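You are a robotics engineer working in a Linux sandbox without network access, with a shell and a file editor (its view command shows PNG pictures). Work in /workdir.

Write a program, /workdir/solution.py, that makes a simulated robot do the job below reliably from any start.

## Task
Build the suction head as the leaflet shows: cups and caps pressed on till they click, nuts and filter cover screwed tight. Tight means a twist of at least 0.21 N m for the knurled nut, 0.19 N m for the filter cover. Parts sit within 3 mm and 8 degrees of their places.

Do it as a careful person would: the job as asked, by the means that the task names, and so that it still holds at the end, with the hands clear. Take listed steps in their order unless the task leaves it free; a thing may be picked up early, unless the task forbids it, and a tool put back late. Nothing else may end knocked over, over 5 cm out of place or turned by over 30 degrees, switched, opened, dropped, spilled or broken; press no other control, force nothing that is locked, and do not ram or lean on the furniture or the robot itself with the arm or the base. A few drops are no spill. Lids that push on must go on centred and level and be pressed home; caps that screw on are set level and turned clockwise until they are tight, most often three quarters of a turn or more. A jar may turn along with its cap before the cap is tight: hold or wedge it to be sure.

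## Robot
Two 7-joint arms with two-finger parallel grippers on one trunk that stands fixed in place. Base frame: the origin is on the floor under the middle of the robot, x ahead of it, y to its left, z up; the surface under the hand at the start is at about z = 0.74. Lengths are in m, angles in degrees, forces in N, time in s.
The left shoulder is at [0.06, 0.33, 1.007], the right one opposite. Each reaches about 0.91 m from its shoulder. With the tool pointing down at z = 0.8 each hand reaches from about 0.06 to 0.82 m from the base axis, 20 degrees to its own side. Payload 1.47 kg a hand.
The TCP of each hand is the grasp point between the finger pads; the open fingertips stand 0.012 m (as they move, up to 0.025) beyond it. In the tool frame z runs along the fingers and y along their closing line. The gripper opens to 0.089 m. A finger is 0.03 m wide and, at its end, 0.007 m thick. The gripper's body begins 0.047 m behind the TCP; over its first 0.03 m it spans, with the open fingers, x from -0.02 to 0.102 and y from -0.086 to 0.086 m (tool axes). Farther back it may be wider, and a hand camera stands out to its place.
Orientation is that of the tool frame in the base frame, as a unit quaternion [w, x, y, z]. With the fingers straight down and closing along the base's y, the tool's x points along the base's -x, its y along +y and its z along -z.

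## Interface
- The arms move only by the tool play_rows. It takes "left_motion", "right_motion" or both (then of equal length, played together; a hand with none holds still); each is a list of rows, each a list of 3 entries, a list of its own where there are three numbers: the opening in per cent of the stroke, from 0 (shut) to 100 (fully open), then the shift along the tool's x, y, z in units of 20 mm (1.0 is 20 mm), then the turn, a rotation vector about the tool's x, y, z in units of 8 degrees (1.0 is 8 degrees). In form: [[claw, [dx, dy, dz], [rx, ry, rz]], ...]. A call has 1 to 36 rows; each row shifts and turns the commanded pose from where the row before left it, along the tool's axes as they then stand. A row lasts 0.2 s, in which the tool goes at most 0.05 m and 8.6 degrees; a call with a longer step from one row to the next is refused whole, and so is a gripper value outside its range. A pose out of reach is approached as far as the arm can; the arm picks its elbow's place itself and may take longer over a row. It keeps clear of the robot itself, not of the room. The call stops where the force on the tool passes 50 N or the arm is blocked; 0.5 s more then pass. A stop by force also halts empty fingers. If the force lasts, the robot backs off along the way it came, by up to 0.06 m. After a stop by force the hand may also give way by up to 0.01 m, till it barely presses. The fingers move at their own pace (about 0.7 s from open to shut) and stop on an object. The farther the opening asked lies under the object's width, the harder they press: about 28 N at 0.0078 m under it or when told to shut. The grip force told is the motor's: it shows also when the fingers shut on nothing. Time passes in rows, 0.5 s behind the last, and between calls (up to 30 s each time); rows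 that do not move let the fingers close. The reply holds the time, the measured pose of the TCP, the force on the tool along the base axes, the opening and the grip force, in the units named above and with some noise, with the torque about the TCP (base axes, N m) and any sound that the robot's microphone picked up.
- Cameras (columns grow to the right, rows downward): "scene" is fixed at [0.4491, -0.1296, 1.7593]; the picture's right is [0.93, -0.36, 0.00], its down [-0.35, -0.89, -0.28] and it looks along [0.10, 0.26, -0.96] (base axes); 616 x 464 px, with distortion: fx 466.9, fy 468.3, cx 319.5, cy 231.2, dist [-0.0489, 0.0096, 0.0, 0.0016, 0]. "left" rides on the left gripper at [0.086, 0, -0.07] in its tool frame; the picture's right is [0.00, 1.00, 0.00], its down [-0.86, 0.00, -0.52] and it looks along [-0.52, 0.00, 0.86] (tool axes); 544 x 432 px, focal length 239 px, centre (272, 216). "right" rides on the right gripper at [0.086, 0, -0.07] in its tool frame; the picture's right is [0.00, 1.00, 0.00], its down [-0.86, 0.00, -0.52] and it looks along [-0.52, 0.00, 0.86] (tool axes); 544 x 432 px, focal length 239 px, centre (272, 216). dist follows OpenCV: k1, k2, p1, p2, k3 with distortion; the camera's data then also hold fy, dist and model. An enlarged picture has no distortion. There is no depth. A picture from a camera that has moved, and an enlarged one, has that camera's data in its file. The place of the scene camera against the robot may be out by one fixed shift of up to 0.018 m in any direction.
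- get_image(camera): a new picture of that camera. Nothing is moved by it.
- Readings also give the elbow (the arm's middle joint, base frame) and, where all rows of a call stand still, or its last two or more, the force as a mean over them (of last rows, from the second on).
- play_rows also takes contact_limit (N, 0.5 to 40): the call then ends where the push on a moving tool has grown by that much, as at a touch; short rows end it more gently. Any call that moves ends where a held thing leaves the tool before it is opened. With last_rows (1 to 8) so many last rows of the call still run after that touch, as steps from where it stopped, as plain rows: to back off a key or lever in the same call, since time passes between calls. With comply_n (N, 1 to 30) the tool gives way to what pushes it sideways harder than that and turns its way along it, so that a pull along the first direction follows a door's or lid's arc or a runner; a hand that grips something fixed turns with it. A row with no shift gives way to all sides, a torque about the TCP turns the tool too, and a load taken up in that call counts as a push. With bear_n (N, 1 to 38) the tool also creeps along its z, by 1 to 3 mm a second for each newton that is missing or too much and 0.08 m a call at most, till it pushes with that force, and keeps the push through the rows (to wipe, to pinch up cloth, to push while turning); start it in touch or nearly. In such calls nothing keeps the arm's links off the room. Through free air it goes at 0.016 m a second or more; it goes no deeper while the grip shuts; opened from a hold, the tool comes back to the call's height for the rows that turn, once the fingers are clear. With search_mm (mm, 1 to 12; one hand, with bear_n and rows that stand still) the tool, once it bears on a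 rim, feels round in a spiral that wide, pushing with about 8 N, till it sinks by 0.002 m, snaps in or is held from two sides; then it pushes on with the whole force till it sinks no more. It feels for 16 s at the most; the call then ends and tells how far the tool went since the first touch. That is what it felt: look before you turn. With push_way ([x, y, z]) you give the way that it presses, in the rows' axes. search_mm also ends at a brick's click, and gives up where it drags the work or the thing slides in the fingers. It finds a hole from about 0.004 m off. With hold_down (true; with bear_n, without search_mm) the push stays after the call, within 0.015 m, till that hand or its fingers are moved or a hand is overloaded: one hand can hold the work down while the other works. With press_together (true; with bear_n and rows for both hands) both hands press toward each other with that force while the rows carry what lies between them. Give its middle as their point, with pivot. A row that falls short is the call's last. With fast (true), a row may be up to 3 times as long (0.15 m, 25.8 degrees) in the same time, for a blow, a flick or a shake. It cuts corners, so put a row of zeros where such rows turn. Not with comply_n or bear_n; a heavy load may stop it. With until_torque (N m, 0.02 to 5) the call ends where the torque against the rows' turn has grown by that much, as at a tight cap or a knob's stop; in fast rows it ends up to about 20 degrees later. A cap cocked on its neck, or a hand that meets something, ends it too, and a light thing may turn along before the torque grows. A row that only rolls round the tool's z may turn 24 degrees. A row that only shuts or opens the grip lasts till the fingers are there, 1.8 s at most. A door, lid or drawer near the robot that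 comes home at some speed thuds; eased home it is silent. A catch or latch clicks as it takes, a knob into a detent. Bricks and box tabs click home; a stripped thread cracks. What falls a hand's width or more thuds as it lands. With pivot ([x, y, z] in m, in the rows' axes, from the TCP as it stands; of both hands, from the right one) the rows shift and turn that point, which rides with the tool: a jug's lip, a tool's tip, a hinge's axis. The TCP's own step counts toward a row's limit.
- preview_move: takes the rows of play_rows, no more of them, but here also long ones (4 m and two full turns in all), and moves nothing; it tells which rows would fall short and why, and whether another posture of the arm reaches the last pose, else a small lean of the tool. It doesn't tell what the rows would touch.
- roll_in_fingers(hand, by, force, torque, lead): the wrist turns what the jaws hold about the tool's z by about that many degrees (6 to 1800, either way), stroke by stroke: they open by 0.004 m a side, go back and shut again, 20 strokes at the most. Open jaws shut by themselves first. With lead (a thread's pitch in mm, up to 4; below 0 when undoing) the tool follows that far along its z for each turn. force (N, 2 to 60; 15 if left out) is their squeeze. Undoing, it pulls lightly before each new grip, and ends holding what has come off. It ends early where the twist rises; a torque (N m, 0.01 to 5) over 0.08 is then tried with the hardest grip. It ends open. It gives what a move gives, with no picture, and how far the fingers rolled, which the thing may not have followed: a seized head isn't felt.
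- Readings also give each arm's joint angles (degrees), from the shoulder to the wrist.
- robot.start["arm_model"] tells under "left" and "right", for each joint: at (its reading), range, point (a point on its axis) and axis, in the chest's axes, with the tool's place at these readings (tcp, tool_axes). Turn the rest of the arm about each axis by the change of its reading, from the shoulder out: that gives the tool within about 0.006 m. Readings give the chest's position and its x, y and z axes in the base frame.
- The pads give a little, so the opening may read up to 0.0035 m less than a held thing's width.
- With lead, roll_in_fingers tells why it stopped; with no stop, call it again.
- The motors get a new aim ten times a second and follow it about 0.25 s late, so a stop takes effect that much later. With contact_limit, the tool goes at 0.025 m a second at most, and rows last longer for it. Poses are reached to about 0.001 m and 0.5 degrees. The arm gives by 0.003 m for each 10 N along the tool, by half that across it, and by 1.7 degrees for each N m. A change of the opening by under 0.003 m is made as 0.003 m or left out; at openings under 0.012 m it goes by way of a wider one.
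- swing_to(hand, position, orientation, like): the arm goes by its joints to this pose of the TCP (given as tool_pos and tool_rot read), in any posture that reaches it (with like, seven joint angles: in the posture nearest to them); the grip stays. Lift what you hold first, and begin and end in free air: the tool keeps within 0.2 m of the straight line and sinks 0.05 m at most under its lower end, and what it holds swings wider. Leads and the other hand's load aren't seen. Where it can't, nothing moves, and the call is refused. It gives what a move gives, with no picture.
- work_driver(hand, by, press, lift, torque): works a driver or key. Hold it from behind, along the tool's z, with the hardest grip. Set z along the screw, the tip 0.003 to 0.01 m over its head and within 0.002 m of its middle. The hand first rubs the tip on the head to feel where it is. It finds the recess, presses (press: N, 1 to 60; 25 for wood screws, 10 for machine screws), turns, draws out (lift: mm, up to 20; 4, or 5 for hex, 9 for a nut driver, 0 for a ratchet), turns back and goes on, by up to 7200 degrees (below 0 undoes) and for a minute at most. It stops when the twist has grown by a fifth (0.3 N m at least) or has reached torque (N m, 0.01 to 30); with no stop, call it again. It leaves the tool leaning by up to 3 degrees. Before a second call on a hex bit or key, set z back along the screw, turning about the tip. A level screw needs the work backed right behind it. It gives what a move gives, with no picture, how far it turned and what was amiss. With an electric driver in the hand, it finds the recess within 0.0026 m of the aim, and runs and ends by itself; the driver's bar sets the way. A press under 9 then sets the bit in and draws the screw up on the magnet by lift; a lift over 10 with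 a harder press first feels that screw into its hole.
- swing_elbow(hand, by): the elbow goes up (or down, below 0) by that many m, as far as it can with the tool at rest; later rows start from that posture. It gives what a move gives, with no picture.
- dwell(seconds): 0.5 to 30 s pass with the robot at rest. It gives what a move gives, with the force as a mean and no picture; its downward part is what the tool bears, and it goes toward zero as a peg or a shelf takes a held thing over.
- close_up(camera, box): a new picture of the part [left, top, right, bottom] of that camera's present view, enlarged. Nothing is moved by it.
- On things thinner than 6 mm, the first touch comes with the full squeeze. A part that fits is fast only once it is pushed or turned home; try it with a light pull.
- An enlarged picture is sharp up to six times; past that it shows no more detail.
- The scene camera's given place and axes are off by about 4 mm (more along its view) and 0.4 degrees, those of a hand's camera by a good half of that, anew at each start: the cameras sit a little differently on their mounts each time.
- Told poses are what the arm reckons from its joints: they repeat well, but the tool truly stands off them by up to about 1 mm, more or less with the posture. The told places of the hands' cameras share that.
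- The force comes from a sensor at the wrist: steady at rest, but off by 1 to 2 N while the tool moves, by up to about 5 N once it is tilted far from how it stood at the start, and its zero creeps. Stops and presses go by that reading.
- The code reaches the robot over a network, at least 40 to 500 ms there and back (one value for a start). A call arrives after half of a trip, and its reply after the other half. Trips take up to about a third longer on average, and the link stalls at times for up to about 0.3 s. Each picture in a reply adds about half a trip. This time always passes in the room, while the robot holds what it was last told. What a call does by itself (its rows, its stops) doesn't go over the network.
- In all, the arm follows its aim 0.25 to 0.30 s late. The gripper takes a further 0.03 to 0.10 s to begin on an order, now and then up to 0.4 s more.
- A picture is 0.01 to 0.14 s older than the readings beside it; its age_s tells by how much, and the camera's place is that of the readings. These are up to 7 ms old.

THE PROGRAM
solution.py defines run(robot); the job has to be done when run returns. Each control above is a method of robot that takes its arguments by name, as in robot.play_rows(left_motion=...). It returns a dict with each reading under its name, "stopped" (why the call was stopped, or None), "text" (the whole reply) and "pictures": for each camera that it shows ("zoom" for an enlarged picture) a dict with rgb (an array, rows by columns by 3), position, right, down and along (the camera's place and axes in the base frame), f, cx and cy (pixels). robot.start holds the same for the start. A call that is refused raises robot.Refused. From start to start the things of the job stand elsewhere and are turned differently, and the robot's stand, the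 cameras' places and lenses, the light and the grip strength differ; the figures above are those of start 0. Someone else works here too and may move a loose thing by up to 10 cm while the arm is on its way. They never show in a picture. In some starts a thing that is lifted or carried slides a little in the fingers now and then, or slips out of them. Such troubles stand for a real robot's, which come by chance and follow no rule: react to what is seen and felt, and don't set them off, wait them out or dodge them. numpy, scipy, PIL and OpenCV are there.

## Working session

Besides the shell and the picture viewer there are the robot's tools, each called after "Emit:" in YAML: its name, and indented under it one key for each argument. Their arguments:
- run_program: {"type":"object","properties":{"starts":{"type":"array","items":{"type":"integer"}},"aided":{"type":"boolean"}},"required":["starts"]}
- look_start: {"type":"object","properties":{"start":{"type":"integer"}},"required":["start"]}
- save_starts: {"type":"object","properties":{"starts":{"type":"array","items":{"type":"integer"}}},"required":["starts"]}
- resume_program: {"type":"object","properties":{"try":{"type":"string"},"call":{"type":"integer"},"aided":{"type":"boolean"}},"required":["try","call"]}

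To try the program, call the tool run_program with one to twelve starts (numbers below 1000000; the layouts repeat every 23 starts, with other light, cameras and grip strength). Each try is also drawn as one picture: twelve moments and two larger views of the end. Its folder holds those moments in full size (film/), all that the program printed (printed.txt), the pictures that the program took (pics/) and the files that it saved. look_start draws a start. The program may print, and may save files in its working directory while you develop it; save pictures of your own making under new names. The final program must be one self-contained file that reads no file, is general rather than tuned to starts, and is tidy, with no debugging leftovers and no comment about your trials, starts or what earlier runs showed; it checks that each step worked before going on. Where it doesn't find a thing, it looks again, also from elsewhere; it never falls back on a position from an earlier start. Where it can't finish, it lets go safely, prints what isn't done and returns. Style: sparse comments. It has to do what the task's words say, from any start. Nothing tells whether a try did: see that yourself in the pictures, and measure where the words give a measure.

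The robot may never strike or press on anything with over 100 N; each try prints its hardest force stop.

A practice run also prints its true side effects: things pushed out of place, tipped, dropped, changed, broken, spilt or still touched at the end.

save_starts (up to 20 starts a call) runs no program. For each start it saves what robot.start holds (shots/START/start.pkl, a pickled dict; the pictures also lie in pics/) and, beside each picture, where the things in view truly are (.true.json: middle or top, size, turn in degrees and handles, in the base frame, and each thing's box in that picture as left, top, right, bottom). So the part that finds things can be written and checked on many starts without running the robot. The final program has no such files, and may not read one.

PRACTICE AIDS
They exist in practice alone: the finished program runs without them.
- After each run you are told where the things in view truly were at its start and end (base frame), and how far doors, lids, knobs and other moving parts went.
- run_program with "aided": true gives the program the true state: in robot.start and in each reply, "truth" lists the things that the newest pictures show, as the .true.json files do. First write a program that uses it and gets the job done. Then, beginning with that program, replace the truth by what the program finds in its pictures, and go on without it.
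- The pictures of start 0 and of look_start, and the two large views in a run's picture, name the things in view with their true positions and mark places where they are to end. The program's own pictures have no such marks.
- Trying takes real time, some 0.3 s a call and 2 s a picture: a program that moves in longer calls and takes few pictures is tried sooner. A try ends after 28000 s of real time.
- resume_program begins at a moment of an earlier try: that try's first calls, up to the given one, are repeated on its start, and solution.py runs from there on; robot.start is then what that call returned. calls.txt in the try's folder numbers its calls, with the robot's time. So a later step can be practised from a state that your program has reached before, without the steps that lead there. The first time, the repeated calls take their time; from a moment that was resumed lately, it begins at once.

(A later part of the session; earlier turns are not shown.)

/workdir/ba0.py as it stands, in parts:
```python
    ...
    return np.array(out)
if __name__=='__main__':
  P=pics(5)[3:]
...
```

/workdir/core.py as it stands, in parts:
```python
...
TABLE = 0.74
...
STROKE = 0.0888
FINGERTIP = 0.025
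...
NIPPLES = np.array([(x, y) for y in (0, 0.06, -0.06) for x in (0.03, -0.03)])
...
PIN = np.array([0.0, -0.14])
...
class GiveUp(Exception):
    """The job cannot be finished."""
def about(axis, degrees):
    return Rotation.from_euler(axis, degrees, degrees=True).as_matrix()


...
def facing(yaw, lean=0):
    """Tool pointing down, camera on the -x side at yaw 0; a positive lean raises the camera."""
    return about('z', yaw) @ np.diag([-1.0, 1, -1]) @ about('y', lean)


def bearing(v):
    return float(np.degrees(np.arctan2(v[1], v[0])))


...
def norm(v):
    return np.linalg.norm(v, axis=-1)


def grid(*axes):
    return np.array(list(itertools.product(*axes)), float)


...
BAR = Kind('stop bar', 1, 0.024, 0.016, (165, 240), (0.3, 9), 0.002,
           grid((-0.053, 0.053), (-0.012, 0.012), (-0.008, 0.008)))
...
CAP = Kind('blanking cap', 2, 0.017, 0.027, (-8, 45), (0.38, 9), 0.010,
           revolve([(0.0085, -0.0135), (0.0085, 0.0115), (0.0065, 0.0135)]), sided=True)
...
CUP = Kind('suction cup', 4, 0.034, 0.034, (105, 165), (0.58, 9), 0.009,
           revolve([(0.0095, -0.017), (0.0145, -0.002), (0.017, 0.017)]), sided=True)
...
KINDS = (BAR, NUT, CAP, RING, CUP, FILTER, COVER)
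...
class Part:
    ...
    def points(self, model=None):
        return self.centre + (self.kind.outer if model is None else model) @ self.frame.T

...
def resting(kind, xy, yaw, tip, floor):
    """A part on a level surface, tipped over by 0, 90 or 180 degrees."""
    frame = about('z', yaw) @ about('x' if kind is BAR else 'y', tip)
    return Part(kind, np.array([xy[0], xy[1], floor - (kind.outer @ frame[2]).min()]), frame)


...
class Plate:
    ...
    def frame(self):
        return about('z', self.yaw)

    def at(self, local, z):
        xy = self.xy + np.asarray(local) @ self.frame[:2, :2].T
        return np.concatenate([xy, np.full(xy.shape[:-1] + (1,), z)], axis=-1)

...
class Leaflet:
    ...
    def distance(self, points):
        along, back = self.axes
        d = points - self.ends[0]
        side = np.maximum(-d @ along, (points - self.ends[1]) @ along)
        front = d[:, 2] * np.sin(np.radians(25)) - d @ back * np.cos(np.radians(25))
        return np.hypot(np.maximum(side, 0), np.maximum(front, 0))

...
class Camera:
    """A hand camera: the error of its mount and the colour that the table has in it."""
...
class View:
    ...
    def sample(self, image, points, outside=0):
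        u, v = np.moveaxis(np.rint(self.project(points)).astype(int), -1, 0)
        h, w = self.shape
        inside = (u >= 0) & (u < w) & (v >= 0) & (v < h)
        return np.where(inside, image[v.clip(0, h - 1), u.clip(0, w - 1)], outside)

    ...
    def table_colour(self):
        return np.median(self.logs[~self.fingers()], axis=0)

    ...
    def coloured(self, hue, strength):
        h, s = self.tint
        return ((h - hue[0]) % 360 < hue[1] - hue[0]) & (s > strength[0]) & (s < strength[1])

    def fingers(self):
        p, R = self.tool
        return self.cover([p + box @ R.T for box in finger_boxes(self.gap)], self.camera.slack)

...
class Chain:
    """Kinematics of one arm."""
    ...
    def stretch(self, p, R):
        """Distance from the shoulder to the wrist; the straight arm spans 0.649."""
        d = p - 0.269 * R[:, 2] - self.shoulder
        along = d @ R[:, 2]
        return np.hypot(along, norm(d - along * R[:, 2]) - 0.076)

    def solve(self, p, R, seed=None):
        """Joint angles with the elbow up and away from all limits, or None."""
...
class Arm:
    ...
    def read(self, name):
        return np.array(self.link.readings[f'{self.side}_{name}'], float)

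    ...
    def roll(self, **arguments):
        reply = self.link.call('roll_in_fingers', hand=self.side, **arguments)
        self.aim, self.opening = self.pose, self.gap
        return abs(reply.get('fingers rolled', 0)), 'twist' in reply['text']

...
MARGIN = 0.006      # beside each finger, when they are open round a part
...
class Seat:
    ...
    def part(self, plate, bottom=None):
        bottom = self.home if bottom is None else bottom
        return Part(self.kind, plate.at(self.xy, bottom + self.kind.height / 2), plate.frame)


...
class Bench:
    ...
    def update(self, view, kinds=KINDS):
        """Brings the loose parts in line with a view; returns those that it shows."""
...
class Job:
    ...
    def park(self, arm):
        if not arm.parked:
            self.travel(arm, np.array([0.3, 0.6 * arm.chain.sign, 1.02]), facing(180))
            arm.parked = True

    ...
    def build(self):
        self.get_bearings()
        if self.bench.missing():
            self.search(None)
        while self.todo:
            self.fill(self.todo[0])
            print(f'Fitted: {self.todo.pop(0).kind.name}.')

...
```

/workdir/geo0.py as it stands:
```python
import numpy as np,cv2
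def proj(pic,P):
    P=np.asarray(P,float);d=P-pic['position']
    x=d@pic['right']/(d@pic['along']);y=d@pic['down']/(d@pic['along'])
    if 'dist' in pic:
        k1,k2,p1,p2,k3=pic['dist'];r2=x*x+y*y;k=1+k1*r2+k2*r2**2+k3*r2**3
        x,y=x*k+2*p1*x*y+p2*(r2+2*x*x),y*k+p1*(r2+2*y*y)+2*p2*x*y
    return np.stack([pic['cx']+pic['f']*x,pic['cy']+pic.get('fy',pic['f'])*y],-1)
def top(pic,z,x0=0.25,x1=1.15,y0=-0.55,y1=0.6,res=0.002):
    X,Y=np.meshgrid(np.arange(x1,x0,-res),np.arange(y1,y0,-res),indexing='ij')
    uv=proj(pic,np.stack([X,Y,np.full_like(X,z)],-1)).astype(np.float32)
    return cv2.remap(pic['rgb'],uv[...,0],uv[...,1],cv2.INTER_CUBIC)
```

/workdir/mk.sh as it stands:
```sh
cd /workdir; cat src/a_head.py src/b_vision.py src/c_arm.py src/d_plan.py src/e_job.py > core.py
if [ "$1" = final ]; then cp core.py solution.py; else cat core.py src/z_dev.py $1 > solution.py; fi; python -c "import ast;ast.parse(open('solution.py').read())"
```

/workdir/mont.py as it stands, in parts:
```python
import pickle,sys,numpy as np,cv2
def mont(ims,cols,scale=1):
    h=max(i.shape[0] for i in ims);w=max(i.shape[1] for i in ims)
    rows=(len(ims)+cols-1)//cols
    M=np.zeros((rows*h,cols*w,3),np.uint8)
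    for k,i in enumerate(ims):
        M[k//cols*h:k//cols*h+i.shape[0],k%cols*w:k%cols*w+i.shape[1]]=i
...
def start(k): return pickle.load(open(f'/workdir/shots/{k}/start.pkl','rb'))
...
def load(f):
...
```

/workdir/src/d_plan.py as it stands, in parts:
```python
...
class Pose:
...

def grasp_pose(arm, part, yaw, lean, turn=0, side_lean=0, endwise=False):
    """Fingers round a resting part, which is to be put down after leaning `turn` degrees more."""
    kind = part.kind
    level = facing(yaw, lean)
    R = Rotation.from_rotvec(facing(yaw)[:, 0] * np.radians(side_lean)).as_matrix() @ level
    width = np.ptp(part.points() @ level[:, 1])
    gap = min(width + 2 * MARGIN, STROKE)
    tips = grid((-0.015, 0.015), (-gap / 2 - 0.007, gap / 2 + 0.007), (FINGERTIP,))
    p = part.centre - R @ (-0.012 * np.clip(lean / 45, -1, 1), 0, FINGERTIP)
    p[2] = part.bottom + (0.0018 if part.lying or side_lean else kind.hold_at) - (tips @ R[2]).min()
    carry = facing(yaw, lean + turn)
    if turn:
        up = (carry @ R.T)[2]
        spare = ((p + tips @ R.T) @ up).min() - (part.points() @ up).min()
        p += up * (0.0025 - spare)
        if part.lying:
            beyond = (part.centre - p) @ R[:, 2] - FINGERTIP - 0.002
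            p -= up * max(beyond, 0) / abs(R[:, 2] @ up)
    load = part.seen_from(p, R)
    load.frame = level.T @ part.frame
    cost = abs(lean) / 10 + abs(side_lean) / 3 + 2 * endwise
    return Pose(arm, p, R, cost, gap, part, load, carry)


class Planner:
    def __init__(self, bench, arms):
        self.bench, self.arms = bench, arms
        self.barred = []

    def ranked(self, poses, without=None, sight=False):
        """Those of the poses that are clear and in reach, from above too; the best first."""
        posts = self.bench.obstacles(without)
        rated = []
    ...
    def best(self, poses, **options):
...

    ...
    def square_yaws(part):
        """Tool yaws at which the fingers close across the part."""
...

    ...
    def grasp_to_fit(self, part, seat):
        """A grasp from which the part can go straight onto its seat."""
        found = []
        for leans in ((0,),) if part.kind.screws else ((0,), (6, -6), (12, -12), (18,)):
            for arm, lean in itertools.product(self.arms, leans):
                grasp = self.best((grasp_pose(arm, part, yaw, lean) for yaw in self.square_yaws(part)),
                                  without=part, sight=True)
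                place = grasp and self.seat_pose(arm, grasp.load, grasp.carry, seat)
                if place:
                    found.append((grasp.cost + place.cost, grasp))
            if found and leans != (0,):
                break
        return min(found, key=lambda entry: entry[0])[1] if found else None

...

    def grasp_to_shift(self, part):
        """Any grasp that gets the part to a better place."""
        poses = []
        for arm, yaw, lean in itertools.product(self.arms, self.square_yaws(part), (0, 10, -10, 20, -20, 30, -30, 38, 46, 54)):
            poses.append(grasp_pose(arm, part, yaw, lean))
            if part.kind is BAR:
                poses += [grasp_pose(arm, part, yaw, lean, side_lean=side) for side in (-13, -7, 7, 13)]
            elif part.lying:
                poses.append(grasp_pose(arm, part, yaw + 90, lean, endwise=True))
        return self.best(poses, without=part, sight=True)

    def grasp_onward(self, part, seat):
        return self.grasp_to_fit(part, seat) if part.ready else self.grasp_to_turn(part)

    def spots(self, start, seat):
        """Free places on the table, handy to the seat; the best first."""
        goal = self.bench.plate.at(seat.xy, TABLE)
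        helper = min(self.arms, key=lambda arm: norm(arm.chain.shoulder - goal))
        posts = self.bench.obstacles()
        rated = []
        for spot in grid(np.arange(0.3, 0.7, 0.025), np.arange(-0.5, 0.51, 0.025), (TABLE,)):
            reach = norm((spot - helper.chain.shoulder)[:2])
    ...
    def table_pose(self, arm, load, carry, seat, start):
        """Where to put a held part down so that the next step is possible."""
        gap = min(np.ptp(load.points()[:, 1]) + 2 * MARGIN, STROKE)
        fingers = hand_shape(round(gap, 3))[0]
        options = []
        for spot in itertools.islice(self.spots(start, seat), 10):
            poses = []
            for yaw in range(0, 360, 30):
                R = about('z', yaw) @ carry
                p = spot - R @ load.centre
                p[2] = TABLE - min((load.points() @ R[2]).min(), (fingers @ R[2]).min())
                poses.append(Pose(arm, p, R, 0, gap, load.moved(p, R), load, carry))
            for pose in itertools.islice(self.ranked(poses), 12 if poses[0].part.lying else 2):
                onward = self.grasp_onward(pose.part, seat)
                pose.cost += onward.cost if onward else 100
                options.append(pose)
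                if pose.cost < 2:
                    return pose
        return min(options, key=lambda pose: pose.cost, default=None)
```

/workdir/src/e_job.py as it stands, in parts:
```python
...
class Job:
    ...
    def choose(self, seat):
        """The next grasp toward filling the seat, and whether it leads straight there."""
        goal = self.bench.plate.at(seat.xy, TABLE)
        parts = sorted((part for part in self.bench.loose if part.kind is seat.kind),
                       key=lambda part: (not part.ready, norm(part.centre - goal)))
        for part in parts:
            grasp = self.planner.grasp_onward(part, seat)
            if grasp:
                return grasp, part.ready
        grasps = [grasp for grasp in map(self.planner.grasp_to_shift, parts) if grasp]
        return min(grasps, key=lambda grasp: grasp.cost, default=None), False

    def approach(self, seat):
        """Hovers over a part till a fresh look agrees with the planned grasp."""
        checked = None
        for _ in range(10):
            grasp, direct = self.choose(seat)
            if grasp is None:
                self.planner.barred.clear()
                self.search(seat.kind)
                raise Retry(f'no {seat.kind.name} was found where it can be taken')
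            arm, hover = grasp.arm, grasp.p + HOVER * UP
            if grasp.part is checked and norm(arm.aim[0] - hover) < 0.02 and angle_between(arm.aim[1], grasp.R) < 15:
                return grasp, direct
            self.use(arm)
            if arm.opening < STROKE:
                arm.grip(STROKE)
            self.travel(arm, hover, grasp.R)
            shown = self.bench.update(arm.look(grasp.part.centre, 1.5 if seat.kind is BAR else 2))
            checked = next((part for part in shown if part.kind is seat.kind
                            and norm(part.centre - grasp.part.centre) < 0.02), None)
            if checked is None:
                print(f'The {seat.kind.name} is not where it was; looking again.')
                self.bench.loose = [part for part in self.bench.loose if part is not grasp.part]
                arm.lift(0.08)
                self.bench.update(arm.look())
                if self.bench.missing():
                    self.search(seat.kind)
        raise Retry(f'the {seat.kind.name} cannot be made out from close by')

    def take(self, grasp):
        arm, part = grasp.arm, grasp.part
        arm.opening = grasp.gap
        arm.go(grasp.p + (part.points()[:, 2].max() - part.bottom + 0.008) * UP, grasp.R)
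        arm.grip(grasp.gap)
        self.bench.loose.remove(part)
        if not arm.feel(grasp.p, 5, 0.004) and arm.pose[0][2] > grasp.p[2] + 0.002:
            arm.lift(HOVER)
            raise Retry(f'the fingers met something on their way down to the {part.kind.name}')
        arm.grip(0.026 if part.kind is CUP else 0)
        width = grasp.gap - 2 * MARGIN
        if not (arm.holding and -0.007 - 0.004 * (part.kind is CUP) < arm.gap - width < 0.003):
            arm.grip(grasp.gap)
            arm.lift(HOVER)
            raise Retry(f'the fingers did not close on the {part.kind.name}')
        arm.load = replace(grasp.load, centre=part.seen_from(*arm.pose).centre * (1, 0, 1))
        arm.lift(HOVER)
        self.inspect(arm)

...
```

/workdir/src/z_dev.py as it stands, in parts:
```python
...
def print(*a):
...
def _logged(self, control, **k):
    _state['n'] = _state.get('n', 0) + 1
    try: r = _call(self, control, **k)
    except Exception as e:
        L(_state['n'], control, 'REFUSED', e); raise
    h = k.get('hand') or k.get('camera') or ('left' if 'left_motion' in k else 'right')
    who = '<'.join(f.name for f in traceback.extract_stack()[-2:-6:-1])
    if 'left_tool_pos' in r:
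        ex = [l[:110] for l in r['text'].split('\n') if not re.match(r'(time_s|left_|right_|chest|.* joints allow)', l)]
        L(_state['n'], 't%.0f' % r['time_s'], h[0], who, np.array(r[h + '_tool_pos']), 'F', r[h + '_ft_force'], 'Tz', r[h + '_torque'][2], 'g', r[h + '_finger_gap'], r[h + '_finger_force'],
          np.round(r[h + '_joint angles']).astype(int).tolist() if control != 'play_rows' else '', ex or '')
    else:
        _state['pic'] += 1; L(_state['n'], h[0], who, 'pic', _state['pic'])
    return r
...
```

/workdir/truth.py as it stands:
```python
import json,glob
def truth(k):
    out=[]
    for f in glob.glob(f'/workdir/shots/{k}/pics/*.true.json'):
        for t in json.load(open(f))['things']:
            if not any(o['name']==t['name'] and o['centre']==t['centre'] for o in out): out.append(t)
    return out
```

Emit:
run_program:
  starts: [1,6]

```text
start 1: the program ran to its end; ended at 53 s after 27 calls; force stops 0; side effects: none; picture: runs/011_start1/film.png
truly, at the start (base frame, m): spacer ring middle [0.63, 0.365, 0.746], turned 131.0 degrees; spacer ring middle [0.488, 0.156, 0.746], turned 149.0 degrees; spacer ring middle [0.733, 0.04, 0.746], turned 90.0 degrees; spacer ring middle [0.742, 0.216, 0.746], turned 96.0 degrees; stop bar middle [0.429, 0.069, 0.748], turned -164.0 degrees; air filter middle [0.731, -0.099, 0.757], turned 129.0 degrees; suction cup middle [0.556, 0.161, 0.757], turned -24.0 degrees; suction cup middle [0.759, -0.043, 0.757], turned 66.0 degrees; suction cup middle [0.499, -0.268, 0.757], turned -108.0 degrees; suction cup middle [0.652, -0.154, 0.757], turned -57.0 degrees; blanking cap middle [0.711, 0.293, 0.748], turned 86.0 degrees; knurled nut middle [0.642, 0.259, 0.748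], turned -119.0 degrees; blanking cap middle [0.703, -0.28, 0.748], turned 167.0 degrees; knurled nut middle [0.819, 0.125, 0.748], turned -11.0 degrees; filter cover middle [0.849, -0.106, 0.766], turned 152.0 degrees
truly, at the end (base frame, m): spacer ring middle [0.63, 0.365, 0.746], turned 131.0 degrees; spacer ring middle [0.488, 0.156, 0.746], turned 149.0 degrees; spacer ring middle [0.733, 0.04, 0.746], turned 90.0 degrees; spacer ring middle [0.742, 0.216, 0.746], turned 96.0 degrees; stop bar middle [0.429, 0.069, 0.748], turned -164.0 degrees; air filter middle [0.731, -0.099, 0.757], turned 129.0 degrees; suction cup middle [0.556, 0.161, 0.757], turned -24.0 degrees; suction cup middle [0.759, -0.043, 0.757], turned 66.0 degrees; suction cup middle [0.499, -0.268, 0.757], turned -108.0 degrees; suction cup middle [0.652, -0.154, 0.757], turned -57.0 degrees; blanking cap middle [0.711, 0.293, 0.748], turned 86.0 degrees; knurled nut middle [0.642, 0.259, 0.748], turned -119.0 degrees; blanking cap middle [0.703, -0.28, 0.748], turned 167.0 degrees; knurled nut middle [0.819, 0.125, 0.748], turned -11.0 degrees; filter cover middle [0.849, -0.106, 0.766], turned 152.0 degrees; suction head leaflet middle [1.01, 0.131, 0.873], turned -88.0 degrees
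Plate(xy=array([0.6509, 0.0755]), yaw=np.float64(0.016956294016635575)) [] 15
[27] The suction head is built.

start 6: the program ran to its end; ended at 43 s after 27 calls; force stops 0; side effects: none; picture: runs/011_start6/film.png
truly, at the start (base frame, m): spacer ring middle [0.765, 0.122, 0.746], turned -167.0 degrees; spacer ring middle [0.758, 0.327, 0.746], turned -3.0 degrees; spacer ring middle [0.781, 0.41, 0.746], turned -171.0 degrees; spacer ring middle [0.488, 0.129, 0.746], turned -53.0 degrees; stop bar middle [0.786, 0.212, 0.748], turned -129.0 degrees; air filter middle [0.716, -0.118, 0.757], turned 141.0 degrees; suction cup middle [0.754, -0.228, 0.757], turned 0.0 degrees; suction cup middle [0.488, -0.125, 0.757], turned 151.0 degrees; suction cup middle [0.654, -0.149, 0.757], turned 129.0 degrees; suction cup middle [0.586, -0.266, 0.757], turned -151.0 degrees; blanking cap middle [0.759, 0.067, 0.748], turned -175.0 degrees; knurled nut middle [0.546, 0.317, 0.748], turned -46.0 degrees; blanking cap middle [0.462, 0.017, 0.748], turned 2.0 degrees; knurled nut middle [0.434, 0.224, 0.748], turned 82.0 degrees; filter cover middle [0.373, -0.134, 0.766], turned 4.0 degrees
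truly, at the end (base frame, m): spacer ring middle [0.765, 0.122, 0.746], turned -167.0 degrees; spacer ring middle [0.758, 0.327, 0.746], turned -3.0 degrees; spacer ring middle [0.781, 0.41, 0.746], turned -171.0 degrees; spacer ring middle [0.488, 0.129, 0.746], turned -53.0 degrees; stop bar middle [0.786, 0.212, 0.748], turned -129.0 degrees; air filter middle [0.716, -0.118, 0.757], turned 141.0 degrees; suction cup middle [0.754, -0.228, 0.757], turned 0.0 degrees; suction cup middle [0.488, -0.125, 0.757], turned 151.0 degrees; suction cup middle [0.654, -0.149, 0.757], turned 129.0 degrees; suction cup middle [0.586, -0.266, 0.757], turned -151.0 degrees; blanking cap middle [0.759, 0.067, 0.748], turned -175.0 degrees; knurled nut middle [0.546, 0.317, 0.748], turned -46.0 degrees; blanking cap middle [0.462, 0.017, 0.748], turned 2.0 degrees; knurled nut middle [0.434, 0.224, 0.748], turned 82.0 degrees; filter cover middle [0.373, -0.134, 0.766], turned 4.0 degrees; suction head leaflet middle [0.967, 0.12, 0.873], turned -94.0 degrees
Plate(xy=array([0.6003, 0.0739]), yaw=np.float64(0.08563375502512681)) [] 15
[27] The suction head is built.
```

```bash
cd /workdir && cut -c1-420 runs/011_start1/log.txt | grep -v pic | cut -c1-330 | tail -32
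```

```text
1 t4 r swing<travel<park<use [ 0.2998 -0.6001  1.0198] F [0.1, -0.1, 0.1] Tz 0.0 g 0.0889 0.0 [-49, -23, 0, 130, 0, 72, -49] 
2 t8 l swing<travel<overview<get_bearings [0.4593 0.2002 1.0198] F [0.2, 0.1, 0.1] Tz 0.01 g 0.0889 0.0 [22, -21, -1, 133, -6, 55, 23] 
4 t10 l swing<travel<overview<get_bearings [0.6806 0.2    1.0195] F [0.4, 0.1, -0.1] Tz 0.01 g 0.0889 0.1 [17, 11, -4, 107, -11, 33, 21] 
6 t14 l swing<travel<park<use [0.3007 0.5998 1.0202] F [0.2, 0.1, -0.1] Tz 0.0 g 0.0889 0.0 [-49, -23, 1, 130, 0, 72, -48] 
7 t17 r swing<travel<overview<get_bearings [ 0.4597 -0.1995  1.0203] F [-0.2, -0.3, 0.3] Tz 0.01 g 0.0889 0.1 [20, -21, 0, 133, -6, 55, 23] 
9 t19 r swing<travel<overview<get_bearings [ 0.6804 -0.2002  1.0202] F [-0.4, -0.1, 1.1] Tz 0.0 g 0.0889 0.1 [15, 11, -2, 107, -12, 33, 21] 
11 t23 r swing<travel<gaze<calibrate [0.6332 0.0801 0.9163] F [-0.1, 0.2, 0.4] Tz -0.01 g 0.0889 0.1 [38, 41, -3, 70, 2, 57, 135] 
13 t26 r swing<travel<gaze<calibrate [0.6189 0.0709 0.9133] F [0.1, -0.1, 0.3] Tz 0.01 g 0.0889 0.0 [35, 43, 1, 66, -1, 66, 46] 
15 t30 r swing<travel<gaze<calibrate [0.6352 0.0474 0.9131] F [-0.1, 0.1, 0.4] Tz 0.0 g 0.0889 0.0 [34, 43, -1, 66, 1, 65, -46] 
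17 t33 r swing<travel<gaze<calibrate [0.6494 0.0566 0.9162] F [-0.1, 0.2, 0.5] Tz -0.01 g 0.0889 0.0 [32, 41, 3, 70, -2, 57, -135] 
19 t37 r swing<travel<park<use [ 0.3012 -0.5994  1.0198] F [-0.1, -0.1, 0.2] Tz 0.0 g 0.0889 0.0 [-49, -23, 1, 130, 0, 72, -48] 
20 t42 l swing<travel<gaze<calibrate [0.6672 0.0843 0.9159] F [0.1, -0.2, -0.3] Tz 0.01 g 0.0889 0.1 [22, 40, 0, 68, 0, 72, -137] 
22 t46 l swing<travel<gaze<calibrate [0.6421 0.0947 0.9157] F [0.1, 0.0, 0.2] Tz 0.0 g 0.0889 0.0 [23, 34, -1, 79, 1, 68, -47] 
24 t49 l swing<travel<gaze<calibrate [0.6305 0.0691 0.9157] F [0.0, 0.4, 0.0] Tz -0.01 g 0.0889 0.1 [25, 33, 0, 79, 1, 67, 46] 
26 t52 l swing<travel<gaze<calibrate [0.6562 0.0572 0.9157] F [-0.3, -0.1, 0.0] Tz 0.0 g 0.0889 0.1 [25, 40, -1, 68, 1, 72, 136] 
  seen in 3 ring [0.6322 0.3652 0.746 ] up1.0 d0.7; cup [0.5576 0.1617 0.757 ] up1.0 d0.7; nut [0.6442 0.2593 0.7485] up1.0 d0.8; ring [0.49   0.1558 0.746 ] up1.0 d0.8; bar [0.4306 0.0684 0.748 ] up1.0 d1.2 missing ['knurled nut', 'blanking cap', 'spacer ring', 'suction cup', 'air filter', 'filter cover']
  seen in 4 ring [0.4911 0.1569 0.746 ] up1.0 d0.8; nut [0.6441 0.2599 0.7485] up1.0 d0.8; ring [0.7361 0.0403 0.746 ] up1.0 d0.8; cup [0.558  0.1623 0.757 ] up1.0 d0.9; cap [0.7132 0.2947 0.7485] up0.0 d0.9; nut [0.8213 0.1265 0.7485] up1.0 d0.9; ring [0.7442 0.2177 0.746 ] up1.0 d0.9; filter [ 0.7343 -0.0992  0.757 ] up1.0 d1.
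  seen in 5 cup [ 0.4991 -0.2675  0.757 ] up1.0 d0.7; cup [ 0.6521 -0.1529  0.757 ] up1.0 d0.7; ring [0.4877 0.156  0.746 ] up1.0 d0.7; bar [0.4285 0.0696 0.748 ] up1.0 d1.7; cap [ 0.7046 -0.2772  0.7485] up0.0 d2.5; cup [0.558  0.1623 0.757 ] up1.0 d0.9 missing []
  seen in 6 cup [ 0.6522 -0.1529  0.757 ] up1.0 d0.8; ring [0.7333 0.0411 0.746 ] up1.0 d0.9; cover [ 0.8518 -0.1024  0.7665] up1.0 d0.9; nut [0.8183 0.127  0.7485] up1.0 d0.9; cup [ 0.7585 -0.0416  0.757 ] up1.0 d1.0; cup [ 0.4991 -0.2675  0.757 ] up1.0 d0.7; cap [ 0.7044 -0.2794  0.7485] up0.0 d1.2; filter [ 0.7315 -0.0964  0.
## The suction head is built.
left [ 0.0034  0.0001  0.0002  0.0017 -0.0023 -0.0048] Plate(xy=array([0.6509, 0.0755]), yaw=np.float64(0.016956294016635575))
right [-0.001  -0.0025 -0.0013  0.001  -0.0017  0.0004] Plate(xy=array([0.6492, 0.0761]), yaw=np.float64(0.08729190092381538))
```

```bash
cd /workdir && cat > plates.py <<'EOF'
from mont import *
from truth import truth
from geo0 import proj
exec(open('core.py').read())
out={}
for k in range(23):
    sc={}
    for kk in (k,k+23):
        try: s=start(kk)
        except: continue
        for h in ('left','right'):
            c=Camera(); v=View(s['pictures'][h],c,(np.array(s[h+'_tool_pos']),Rotation.from_quat(s[h+'_tool_rot'],scalar_first=True).as_matrix()),.0888); c.wood=v.table_colour()
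            m=ndimage.binary_dilation(v.coloured((-120,-50),(.3,9))&~v.fingers(),iterations=2)
            for x in (.55,.6,.65,.7):
                for y in np.arange(-.125,.2,.05):
                    sc[x,round(y,3)]=sc.get((x,round(y,3)),0)+v.sample(m,Plate(np.array([x,y]),0).at(np.vstack([NIPPLES,PIN]),.788)).sum()
    b=max(sc,key=sc.get); out[k]=b; print(k,b[0],float(b[1]),sc[b],end=' | ')
pickle.dump(out,open('plates.pkl','wb'))
EOF
python plates.py
```

```text
0 0.65 0.075 13 | 1 0.65 0.075 16 | 2 0.6 0.125 22 | 3 0.6 -0.025 17 | 4 0.6 0.025 24 | 5 0.6 0.025 20 | 6 0.6 0.075 22 | 7 0.6 -0.025 21 | 8 0.6 0.075 17 | 9 0.6 0.025 20 | 10 0.6 0.025 17 | 11 0.6 0.125 24 | 12 0.6 0.125 15 | 13 0.6 -0.025 23 | 14 0.6 0.025 17 | 15 0.6 -0.025 21 | 16 0.6 0.025 21 | 17 0.65 -0.075 7 | 18 0.6 0.075 8 | 19 0.6 0.025 10 | 20 0.65 0.075 4 | 21 0.6 0.125 13 | 22 0.6 0.025 9 | 
```

```bash
cd /workdir && cat > mock.py <<'EOF'
import sys,time,copy,builtins
from mont import *
from truth import truth
exec(open('core.py').read())
np.set_printoptions(precision=3,suppress=True,linewidth=170)
PL=pickle.load(open('plates.pkl','rb'))
class Fake:
    class Refused(Exception): pass
    def __init__(s,k):
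        s.start=start(k); s.r=dict(s.start); s.ch={h:Chain(s.start,h) for h in('left','right')}; s.t=0; s.ev=[]; s.width=None
        s.P={h:(np.array(s.r[h+'_tool_pos']),facing(0)) for h in s.ch}
    def put(s,h,p,R,q=None):
        q=q if q is not None else s.ch[h].solve(p,R,np.array(s.r[h+'_joint angles']))
        if q is None: s.ev.append('IK!%s'%p); q=s.r[h+'_joint angles']
        s.P[h]=p,R; s.r=dict(s.r); s.r.update({h+'_tool_pos':p,h+'_tool_rot':Rotation.from_matrix(R).as_quat(scalar_first=True),h+'_joint angles':q,'stopped':None,'text':'heard: snap twist'}); return s.r
    def swing_to(s,hand,position,orientation,like):
        s.t+=1.2+np.abs(np.array(like)-s.r[hand+'_joint angles']).max()/50
        return s.put(hand,np.array(position),Rotation.from_quat(orientation,scalar_first=True).as_matrix(),np.array(like))
    def play_rows(s,left_motion=None,right_motion=None,**k):
        h='left' if left_motion else 'right'; p,R=s.P[h]
        for c,d,w in left_motion or right_motion: p=p+R@np.array(d)*.02; R=R@Rotation.from_rotvec(np.radians(w)*8).as_matrix(); s.t+=.2
        s.t+=.8; g=c/100*STROKE; r=s.put(h,p,R); held=s.width is not None and g<s.width
        r[h+'_finger_gap']=s.width if held else g; r[h+'_finger_force']=28*held; r[h+'_torque']=[0,0,.3*held]; r['text']=''
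        if s.ev and s.ev[-1]=='press' and not k: r['text']='heard: snap'
        return r
    def roll_in_fingers(s,hand,by,**k):
        s.t+=by/16; r=s.put(hand,*s.P[hand]); r['fingers rolled']=by; r[hand+'_torque']=[0,0,0]; r[hand+'_finger_gap']=.07; return r
def note(*a): pass
def sim(k,jitter=0):
    F=Fake(k); J=Job(F); names={x.name:x for x in KINDS}; rng=np.random.default_rng(k)
    def gb():
        B=J.bench; B.plate=Plate(np.array(PL[k%23]),0.)
        for a in J.arms: a.plate=B.plate
        lf=np.array([B.plate.xy[0]+.25,B.plate.xy[1],TABLE]); yaw=0
        for t in truth(k):
            if t['name'] in names:
                kd=names[t['name']]; y=t['turn'] if 'turn' in t else t['yaw']
                B.loose.append(resting(kd,t['centre'],y+90 if kd is BAR else y,90 if kd is CAP else 0,TABLE))
            else:
                yaw=(t['turn'] if 'turn' in t else t['yaw'])+90; lf=np.array([*t['centre'][:2],TABLE])-about('z',yaw)[:,0]*.092
        B.leaflet=Leaflet(lf+np.outer([-.22,.22],about('z',yaw)[:,1])); B.is_table=lambda xy:True
        B.update=lambda v,*a:list(B.loose); B.missing=lambda:[]
        for a in J.arms: J.park(a)
    J.get_bearings=gb; J.inspect=lambda a:None; J.search=lambda w:None
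    for a in J.arms: a.look=lambda *x:None
    tk=J.take
    def take(g):
        F.width=g.gap-2*MARGIN; F.ev.append('%s%s%d%s'%(g.part.kind.name.split()[-1],g.arm.side[0].upper(),round(np.degrees(np.arccos(-g.R[2,2])))*(1 if g.R[2,0]>=0 else -1),'(%.0f)'%g.cost if g.cost>4 else '')); tk(g)
    J.take=take; pr=J.press
    def press(*a): F.ev.append('press'); pr(*a); F.ev.remove('press')
    J.press=press; ins=J.insert
    def insert(p,s): F.ev[-1]+='*'+('(%.0f)'%p.cost if p.cost>3 else ''); ins(p,s)
    J.insert=insert
    globals()['print']=lambda *a:F.ev.append(a[0]) if not a[0].startswith(('Fitted','The kn','The fil')) else None
    t=time.time()
    try: J.build()
    except GiveUp as e: F.ev.append('GIVEUP %s'%e)
    builtins.print(k,'cpu%.0f sim%.0f'%(time.time()-t,F.t),' '.join(F.ev)[:420],flush=True)
if __name__=='__main__':
    for k in map(int,sys.argv[1:]): sim(k)
EOF
python -c "
from truth import *
print(truth(0)[0]); print([t['centre'][:2] for t in truth(17)])"; export OMP_NUM_THREADS=1; (python mock.py $(seq 0 2 22) > m0.txt 2>&1 & python mock.py $(seq 1 2 21) > m1.txt 2>&1; wait); cat m0.txt m1.txt | sort -n
```

```text
{'name': 'spacer ring', 'centre': [0.68, 0.375, 0.746], 'size': [0.02, 0.02, 0.012], 'yaw': -156.0, 'tilt': 0, 'foot_top_z': [0.74, 0.752], 'box': [331, 129, 340, 139]}
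[[0.691, 0.133], [0.577, 0.112], [0.856, 0.044], [0.763, 0.241], [0.412, -0.077], [0.853, -0.153], [0.517, -0.181], [0.558, -0.13], [0.747, -0.257], [0.598, -0.421], [0.554, -0.032], [0.748, -0.099], [0.571, 0.031], [0.452, 0.262], [0.816, -0.05]]
                                                                                                       ~~~~~^^^^^^^^^^^^^^^^^^^^^^^^^^^^^^^^^^
                                                                                                       ~~~~~^^^^^^^^^^^^^^^^^^^^^^^^^^^^^^^^^^
                                    ~~~^^^
                                    ~~~^^^
         ~~~~~~~^^
         ~~~~~~~^^
    F.width=g.gap-2*MARGIN; F.ev.append('%s%s%d%s'%(g.part.kind.name.split()[-1],g.arm.side[0].upper(),round(np.degrees(np.arccos(-g.R[2,2])))*(1 if g.R[2,0]>=0 else -1),'(%.0f)'%g.cost if g.cost>4 else '')); tk(g)
    F.width=g.gap-2*MARGIN; F.ev.append('%s%s%d%s'%(g.part.kind.name.split()[-1],g.arm.side[0].upper(),round(np.degrees(np.arccos(-g.R[2,2])))*(1 if g.R[2,0]>=0 else -1),'(%.0f)'%g.cost if g.cost>4 else '')); tk(g)
    for k in map(int,sys.argv[1:]): sim(k)
    for k in map(int,sys.argv[1:]): sim(k)
    try: J.build()
    try: J.build()
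  F.width=g.gap-2*MARGIN; F.ev.append('%s%s%d%s'%(g.part.kind.name.split()[-1],g.arm.side[0].upper(),round(np.degrees(np.arccos(-g.R[2,2])))*(1 if g.R[2,0]>=0 else -1),'(%.0f)'%g.cost if g.cost>4 else '')); tk(g)
  F.width=g.gap-2*MARGIN; F.ev.append('%s%s%d%s'%(g.part.kind.name.split()[-1],g.arm.side[0].upper(),round(np.degrees(np.arccos(-g.R[2,2])))*(1 if g.R[2,0]>=0 else -1),'(%.0f)'%g.cost if g.cost>4 else '')); tk(g)
  File "/workdir/mock.py", line 48, in take
  File "/workdir/mock.py", line 48, in take
  File "/workdir/mock.py", line 56, in sim
  File "/workdir/mock.py", line 56, in sim
  File "/workdir/mock.py", line 60, in <module>
  File "/workdir/mock.py", line 60, in <module>
  File "<string>", line 1298, in fill
  File "<string>", line 1298, in fill
  File "<string>", line 1328, in build
  File "<string>", line 1328, in build
/workdir/mock.py:48: RuntimeWarning: invalid value encountered in arccos
/workdir/mock.py:48: RuntimeWarning: invalid value encountered in arccos
Traceback (most recent call last):
Traceback (most recent call last):
ValueError: cannot convert float NaN to integer
ValueError: cannot convert float NaN to integer
```

```bash
cd /workdir && wc -l src/* | tail -8; sed -i 's/np.arccos(-g.R\[2,2\])/np.arccos(min(1,-g.R[2,2]))/' mock.py; export OMP_NUM_THREADS=1; (python mock.py $(seq 0 2 22) > m0.txt 2>&1 & python mock.py $(seq 1 2 21) > m1.txt 2>&1; wait); cat m0.txt m1.txt | sort -n | cut -c1-400
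```

```text
  192 src/a_head.py
  284 src/b_vision.py
  204 src/c_arm.py
  263 src/d_plan.py
  408 src/e_job.py
   53 src/z_dev.py
 1404 total
0 cpu10 sim722 barL6* nutL0* nutL0* capL10 capL60 capL0* capL0 capL60 capL0* ringL0* ringL0* ringL6* ringL0* cupR18* cupR6* cupR6* cupR0* filterR0* coverR0*
1 cpu9 sim729 barL0* nutL0* nutL20 nutL0* capL53 capL0* capR-30 capL0* ringL0* ringL0* ringL6* ringL0* cupL0* cupR12* cupR6* cupR0* filterR6* coverR30 coverR0*
2 cpu11 sim695 barL0* nutL0* nutL0* capL60 capL0* capR0 capL53 capL0* ringL0* ringL0* ringL-6* ringL0* cupL6* cupL0* cupL0* cupR0* filterR0* coverR0*
3 cpu4 sim163 barR18* nutL0* Setback: no knurled nut was found where it can be taken. Setback: no knurled nut was found where it can be taken. Setback: no knurled nut was found where it can be taken. Setback: no knurled nut was found where it can be taken. Setback: no knurled nut was found where it can be taken. Setback: no knurled nut was found where it can be taken. Setback: no knurled nut was f
4 cpu4 sim349 barR6* nutL0* nutL0* capR-30 capR0* Setback: no blanking cap was found where it can be taken. Setback: no blanking cap was found where it can be taken. Setback: no blanking cap was found where it can be taken. Setback: no blanking cap was found where it can be taken. Setback: no blanking cap was found where it can be taken. Setback: no blanking cap was found where it can be taken. Se
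5 cpu11 sim755 barR6* nutL0* nutL0* capL-10 capL53 capL0* capR-10 capR-30 capR0* ringL0* ringL0* ringL0* ringL0* cupL0* cupR0* cupR0* cupR0* filterR0* coverL20 coverR0*
6 cpu11 sim716 barL6* nutL0* nutL0* capL0 capL60 capL0* capL10 capL60 capL0* ringL6* ringL0* ringL0* ringL6* cupR6* cupL0* cupR6* cupR0* filterR0* coverR0*
7 cpu11 sim688 barL18* nutL0* nutL0* capR-30 capR0* capR0 capR-30 capR0* ringR6* ringR0* ringL6* ringL0* cupL0* cupL0* cupR0* cupR0* filterR0* coverR0*
8 cpu10 sim703 barL0* nutL0* nutL0* capL0 capL-30 capL0* capL0 capL60 capL0* ringL0* ringL0* ringL6* ringL0* cupL6* cupL0* cupR0* cupR0* filterR0* coverR0*
9 cpu11 sim720 barR18(7)* nutL0* nutL0* capL0 capL60 capL0* capR10 capR-30 capR0* ringL12* ringL0* ringL6* ringL0* cupR6* cupR0* cupR0* cupR0* filterR0* coverR0*
10 cpu10 sim743 barL0* nutL0* nutL30 nutL0* capL0 capL53 capL0* capR10 capR-30 capR0* ringL6* ringL6* ringL0* ringL0* cupL0* cupL0* cupL0* cupR6* filterR0* coverR0*
11 cpu9 sim716 barL18* nutL0* nutL0* capR53 capL0* capR0 capR60 capR0* ringL0* ringL0* ringL6* ringL6* cupL0* cupR6* cupL0* cupR0* filterR0* coverR0*
12 cpu10 sim745 barR20 barL0* nutL0* nutL0* capR60 capL0* capR-30 capR0* ringL0* ringL-6* ringL0* ringL54(6) ringL0* cupL6* cupL0* cupR6* cupR6* IK![ 0.789 -0.213  0.895] filterR18* coverR0*
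13 cpu3 sim365 barL0* nutL0* nutR0* capR0 capL60 capL0* Setback: no blanking cap was found where it can be taken. Setback: no blanking cap was found where it can be taken. Setback: no blanking cap was found where it can be taken. Setback: no blanking cap was found where it can be taken. Setback: no blanking cap was found where it can be taken. Setback: no blanking cap was found where it can be tak
14 cpu8 sim693 barR6* nutL0* nutL0* capL-30 capL0* capL60 capL0* ringL-12* ringR18* ringR6* ringR0* cupR6* cupR0* cupR0* cupR-6* filterR0* coverR0*
15 cpu4 sim160 barL6* nutL0* Setback: no knurled nut was found where it can be taken. Setback: no knurled nut was found where it can be taken. Setback: no knurled nut was found where it can be taken. Setback: no knurled nut was found where it can be taken. Setback: no knurled nut was found where it can be taken. Setback: no knurled nut was found where it can be taken. Setback: no knurled nut was f
16 cpu1 sim7 Setback: no stop bar was found where it can be taken. Setback: no stop bar was found where it can be taken. Setback: no stop bar was found where it can be taken. Setback: no stop bar was found where it can be taken. Setback: no stop bar was found where it can be taken. Setback: no stop bar was found where it can be taken. Setback: no stop bar was found where it can be taken. Setback: 
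17 cpu14 sim798 barL0* nutL0* nutR10 nutR0* capL60 capR0* capR-10(5) capR53 capR0* ringL6* ringL0* ringL18* ringL38 ringR0* cupR6* cupR0* cupR0* cupR0* filterR30 filterR0* coverR30 coverR0*
18 cpu8 sim686 barL0* nutL0* nutL0* capL60 capL0* capL10 capL60 capL0* ringL0* ringL0* ringL18* ringL6* cupL0* cupR6* cupR0* cupR0* filterR0* coverR0*
19 cpu9 sim697 barL12* nutL0* nutL0* capL53 capL0* capL0 capL-30 capL0* ringL-6* ringL0* ringL-6* ringL0* cupL0* cupR6* cupR0* cupR0* filterR0* coverR0*
20 cpu4 sim374 barL0* nutL10 nutL0* nutL20 nutL0* capL-30 capL0* Setback: no blanking cap was found where it can be taken. Setback: no blanking cap was found where it can be taken. Setback: no blanking cap was found where it can be taken. Setback: no blanking cap was found where it can be taken. Setback: no blanking cap was found where it can be taken. Setback: no blanking cap was found where it c
21 cpu8 sim718 barL38(4) barL0* nutL0* nutL0* capL-30 capL0* capL0 capL-30 capL0* ringL0* ringL0* ringL0* ringL0* cupL0* cupL0* cupR6* cupR0* filterR0* coverR0*
22 cpu3 sim365 barL0* nutL0* nutL-10 nutL0* capL60 capL0* Setback: no blanking cap was found where it can be taken. Setback: no blanking cap was found where it can be taken. Setback: no blanking cap was found where it can be taken. Setback: no blanking cap was found where it can be taken. Setback: no blanking cap was found where it can be taken. Setback: no blanking cap was found where it can be t
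```

```bash
cd /workdir && cat > dbg.py <<'EOF'
exec(open('mock.py').read().split("if __name__")[0])
_c=Job.choose; done=set()
def ch(self,seat):
    g,d=_c(self,seat)
    if g is None and id(self) not in done:
        done.add(id(self)); B=self.bench
        for p in B.loose:
            if p.kind is seat.kind:
                builtins.print(p.kind.name,p.centre,'rel',p.centre[:2]-B.plate.xy,'yaw',round(bearing(p.frame[:,0 if p.kind is BAR else 2])),'dist',[round(norm((p.centre-a.chain.shoulder)[:2]),3) for a in self.arms],'az',[round(bearing(p.centre-a.chain.shoulder)) for a in self.arms],'leaf %.3f'%B.leaflet.distance(p.centre[None])[0],
                  [(o.kind.name.split()[-1],(o.centre-p.centre)[:2]) for o in B.loose if o is not p and norm(o.centre-p.centre)<.1])
        raise GiveUp('x')
    return g,d
Job.choose=ch
keep=[]
_i=Job.__init__
def ini(s,r): keep.append(s); _i(s,r)
Job.__init__=ini
for k in map(int,sys.argv[1:]): sim(k)
EOF
OMP_NUM_THREADS=1 python dbg.py 3 15 4 13 20 22 16 | cut -c1-300
```

```text
knurled nut [0.675 0.038 0.748] rel [0.075 0.063] yaw 0 dist [np.float64(0.681), np.float64(0.717)] az [-25, 31] leaf 0.162 [('cup', array([ 0.022, -0.076]))]
3 cpu1 sim163 barR18* nutL0* GIVEUP x
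knurled nut [0.532 0.091 0.748] rel [-0.068  0.116] yaw 0 dist [np.float64(0.529), np.float64(0.632)] az [-27, 42] leaf 0.292 [('cup', array([-0.021, -0.066])), ('cap', array([0.035, 0.066]))]
15 cpu1 sim160 barL6* nutL0* GIVEUP x
blanking cap [ 0.524 -0.083  0.748] rel [-0.076 -0.108] yaw 17 dist [np.float64(0.621), np.float64(0.525)] az [-42, 28] leaf 0.299 []
4 cpu2 sim349 barR6* nutL0* nutL0* capR-30 capR0* GIVEUP x
blanking cap [0.678 0.05  0.748] rel [0.078 0.075] yaw 85 dist [np.float64(0.678), np.float64(0.726)] az [-24, 32] leaf 0.159 [('ring', array([0.014, 0.078]))]
13 cpu2 sim365 barL0* nutL0* nutR0* capR0 capL60 capL0* GIVEUP x
blanking cap [0.734 0.107 0.748] rel [0.084 0.032] yaw 134 dist [np.float64(0.71), np.float64(0.803)] az [-18, 33] leaf 0.154 [('ring', array([-0.011, -0.085]))]
20 cpu2 sim374 barL0* nutL10 nutL0* nutL20 nutL0* capL-30 capL0* GIVEUP x
blanking cap [ 0.673 -0.058  0.748] rel [ 0.073 -0.083] yaw -146 dist [np.float64(0.725), np.float64(0.671)] az [-32, 24] leaf 0.164 [('ring', array([ 0.095, -0.013]))]
22 cpu2 sim365 barL0* nutL0* nutL-10 nutL0* capL60 capL0* GIVEUP x
stop bar [0.861 0.275 0.748] rel [0.261 0.25 ] yaw -146 dist [np.float64(0.803), np.float64(1.004)] az [-4, 37] leaf 0.030 []
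16 cpu0 sim7 GIVEUP x
```

```bash
cd /workdir && python - <<'EOF'
s=open('src/d_plan.py').read()
old=s[s.index("def grasp_pose("):s.index("class Planner")]
new='''def grasp_pose(arm, part, yaw, lean, turn=0, side_lean=0, shift=0.0, margin=MARGIN):
    """Fingers round a resting part, which is to be put down after leaning `turn` degrees more."""
    level, way = facing(yaw, lean), facing(yaw)[:, 0]
    R = Rotation.from_rotvec(way * np.radians(side_lean)).as_matrix() @ level if side_lean else level
    gap = min(np.ptp(part.points() @ level[:, 1]) + 2 * margin, STROKE)
    tips = grid((-0.015, 0.015), (-gap / 2 - 0.007, gap / 2 + 0.007), (FINGERTIP,))
    p = part.centre - R @ (-0.012 * np.clip(lean / 45, -1, 1), 0, FINGERTIP) + shift * way
    p[2] = part.bottom + (0.0018 if part.lying or side_lean else part.kind.hold_at) - (tips @ R[2]).min()
    carry = facing(yaw, lean + turn)
    if turn:
        up = (carry @ R.T)[2]
        spare = ((p + tips @ R.T) @ up).min() - (part.points() @ up).min()
        p += up * (0.0025 - spare)
        if part.lying:
            beyond = (part.centre - p) @ R[:, 2] - FINGERTIP - 0.002
            p -= up * max(beyond, 0) / abs(R[:, 2] @ up)
    load = Part(part.kind, R.T @ (part.centre - p), level.T @ part.frame)
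    return Pose(arm, p, R, abs(lean) / 10 + abs(side_lean) / 3, gap, part, load, carry)


'''
s=s.replace(old,new)
old=s[s.index("    def grasp_to_shift("):s.index("    def grasp_onward")]
new='''    def grasp_to_shift(self, part):
        """Any grasp that gets the part to a better place: also off its middle, askew or end to end."""
        yaws = [(yaw, 0) for yaw in self.square_yaws(part)]
        shifts, side_leans = ((0, 0), (0.005, 0.6), (-0.005, 0.6), (0.01, 1.8), (-0.01, 1.8)), (0,)
        if part.kind is BAR:
            shifts, side_leans = [(s, 30 * abs(s)) for s in (0, 0.02, -0.02, 0.038, -0.038)], (0, -7, 7, -13, 13)
        elif part.lying:
            yaws = [(yaw + skew, cost) for yaw, _ in yaws
                    for skew, cost in ((0, 0), (90, 1), (15, 1.5), (-15, 1.5), (30, 3), (-30, 3), (78, 3), (102, 3))]
        poses = []
        for arm, (yaw, skew_cost), lean in itertools.product(self.arms, yaws, (0, 10, -10, 20, -20, 30, -30, 38, 46, 54)):
            if arm.chain.stretch(part.centre, facing(yaw, lean)) > 0.75:
                continue
            for (shift, shift_cost), side_lean in itertools.product(shifts, side_leans):
                if part.kind is BAR or shift * lean <= 0 or abs(shift) + abs(lean) / 3750 < 0.0135:
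                    pose = grasp_pose(arm, part, yaw, lean, 0, side_lean, shift, 0.0045)
                    pose.cost += skew_cost + shift_cost
                    poses.append(pose)
        return self.best(poses, without=part, sight=True)

'''
s=s.replace(old,new)
s=s.replace("""        for leans in ((0,),) if part.kind.screws else ((0,), (6, -6), (12, -12), (18,)):
            for arm, lean in itertools.product(self.arms, leans):
""","""        for leans in ((0,),) if part.kind.screws else ((0,), (6, -6), (12, -12), (18,)):
            if any(cost < abs(leans[0]) / 10 + 1 for cost, _ in found):
                break
            for arm, lean in itertools.product(self.arms, leans):
""").replace("""            if found and leans != (0,):
                break
""","")
open('src/d_plan.py','w').write(s)
s=open('src/e_job.py').read()
old=s[s.index("        for part in parts:\n            grasp = self.planner.grasp_onward"):s.index("    def approach")]
new='''        options = []
        for part in parts:
            grasp = self.planner.grasp_onward(part, seat)
            if grasp and grasp.cost < 3.5:
                return grasp, part.ready
            if grasp:
                options.append((grasp.cost, grasp, part.ready))
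        for part in parts:
            grasp = self.planner.grasp_to_shift(part)
            if grasp:
                options.append((grasp.cost + 1.5, grasp, False))
        return min(options, key=lambda option: option[0], default=(0, None, False))[1:]

'''
s=s.replace(old,new)
s=s.replace("""        width = grasp.gap - 2 * MARGIN
        if not (arm.holding and -0.007 - 0.004 * (part.kind is CUP) < arm.gap - width < 0.003):""",
"""        least = 0.02 if part.kind is CUP else min(part.kind.width, part.kind.height) - 0.004
        if not (arm.holding and least < arm.gap < np.ptp(grasp.load.points()[:, 1]) + 0.003):""")
open('src/e_job.py','w').write(s)
EOF
sed -i 's/F.width=g.gap-2\*MARGIN/F.width=np.ptp(g.load.points()[:,1])/' mock.py; sh mk.sh; export OMP_NUM_THREADS=1; (python mock.py 3 15 4 13 9 12 > m0.txt 2>&1 & python mock.py 20 22 16 17 21 > m1.txt 2>&1; wait); cat m0.txt m1.txt | sort -n | cut -c1-260
```

```text
3 cpu14 sim796 barR18* nutL0* nutL0 nutL0* capR0 capR60 capR0* capR0 capR60 capR0* ringL-12* ringL0* ringL-6* ringL-6* cupR0* cupR0* cupR0* cupR0* filterR0* coverR0* IK![ 0.6   -0.165  0.827] IK![ 0.6   -0.165  0.827] IK![ 0.6   -0.165  0.827] IK![ 0.6   -0.16
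4 cpu15 sim740 barR12* nutL0* nutL0* capR-30 capR0* capR-10 capL60 capL0* ringL0* ringL0* ringL0* ringL0 ringL0* cupL0* cupR0* cupR0* cupR0* filterR0* coverR0*
9 cpu8 sim740 barR-10 barL0* nutL0* nutL0* capL0 capL60 capL0* capR10 capR-30 capR0* ringL18* ringL0* ringL6* ringL0* cupR0* cupR0* cupR0* cupR0* filterR0* coverR0*
12 cpu6 sim741 barR20 barL0* nutL0* nutL0* capR60 capL0* capR-30 capR0* ringL0* ringL-6* ringL0* ringL-30(6) ringL0* cupL6* cupL0* cupR0* cupR6* IK![ 0.789 -0.213  0.895] filterR18* coverR0*
13 cpu13 sim724 barL0* nutL0* nutR0* capR0 capL60 capL0* capL0 capL60 capL0* ringL0* ringL0* ringR0* ringR18* cupR0* cupR0* cupR0* cupR6* filterR-6* coverR0*
15 cpu11 sim731 barL12* nutL0* nutL0 nutL0* capL60 capL0* capL0 capL53 capL0* ringL0* ringR12* ringR0* ringL0* cupL0* cupR0* cupR0* cupL0* filterR0* coverR0*
16 cpu9 sim752 barL54(8) barL0* nutL0* nutL0* capR53 capR0* capL0 capL53 capL0* ringL0* ringL0* ringL12* ringL6* cupL0* cupR6* cupR0* cupR0* filterR0* coverL10 coverR0*
17 cpu11 sim803 barL0* nutL0* nutR10 nutR0* capL60 capR0* capR-10 capR53 capR0* ringL6* ringL0* ringL18* ringL38 ringR0* cupR0* cupR0* cupR0* cupR0* filterR-30 filterR0* coverR30 coverR0*
20 cpu17 sim786 barL0* nutL10 nutL0* nutL20 nutL0* capL0 capL60 capL0* capL0(6) capR53 capL0* ringL-6* ringL0* ringL-6* ringL10(5) ringL0* cupL0* cupL0* cupL0* cupR0* filterR12* coverR0*
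21 cpu6 sim719 barL38(4) barL0* nutL0* nutL0* capL-30 capL0* capL0 capL-30 capL0* ringL0* ringL0* ringL0* ringL0* cupL0* cupL0* cupR0* cupR0* filterR0* coverR0*
22 cpu7 sim733 barL0* nutL0* nutL-10 nutL0* capL60 capL0* capR0(5) capL60 capL0* ringL0* ringL0* ringR12* ringL0* cupL0* cupR18* cupR0* cupR0* filterR0* coverR0*
```

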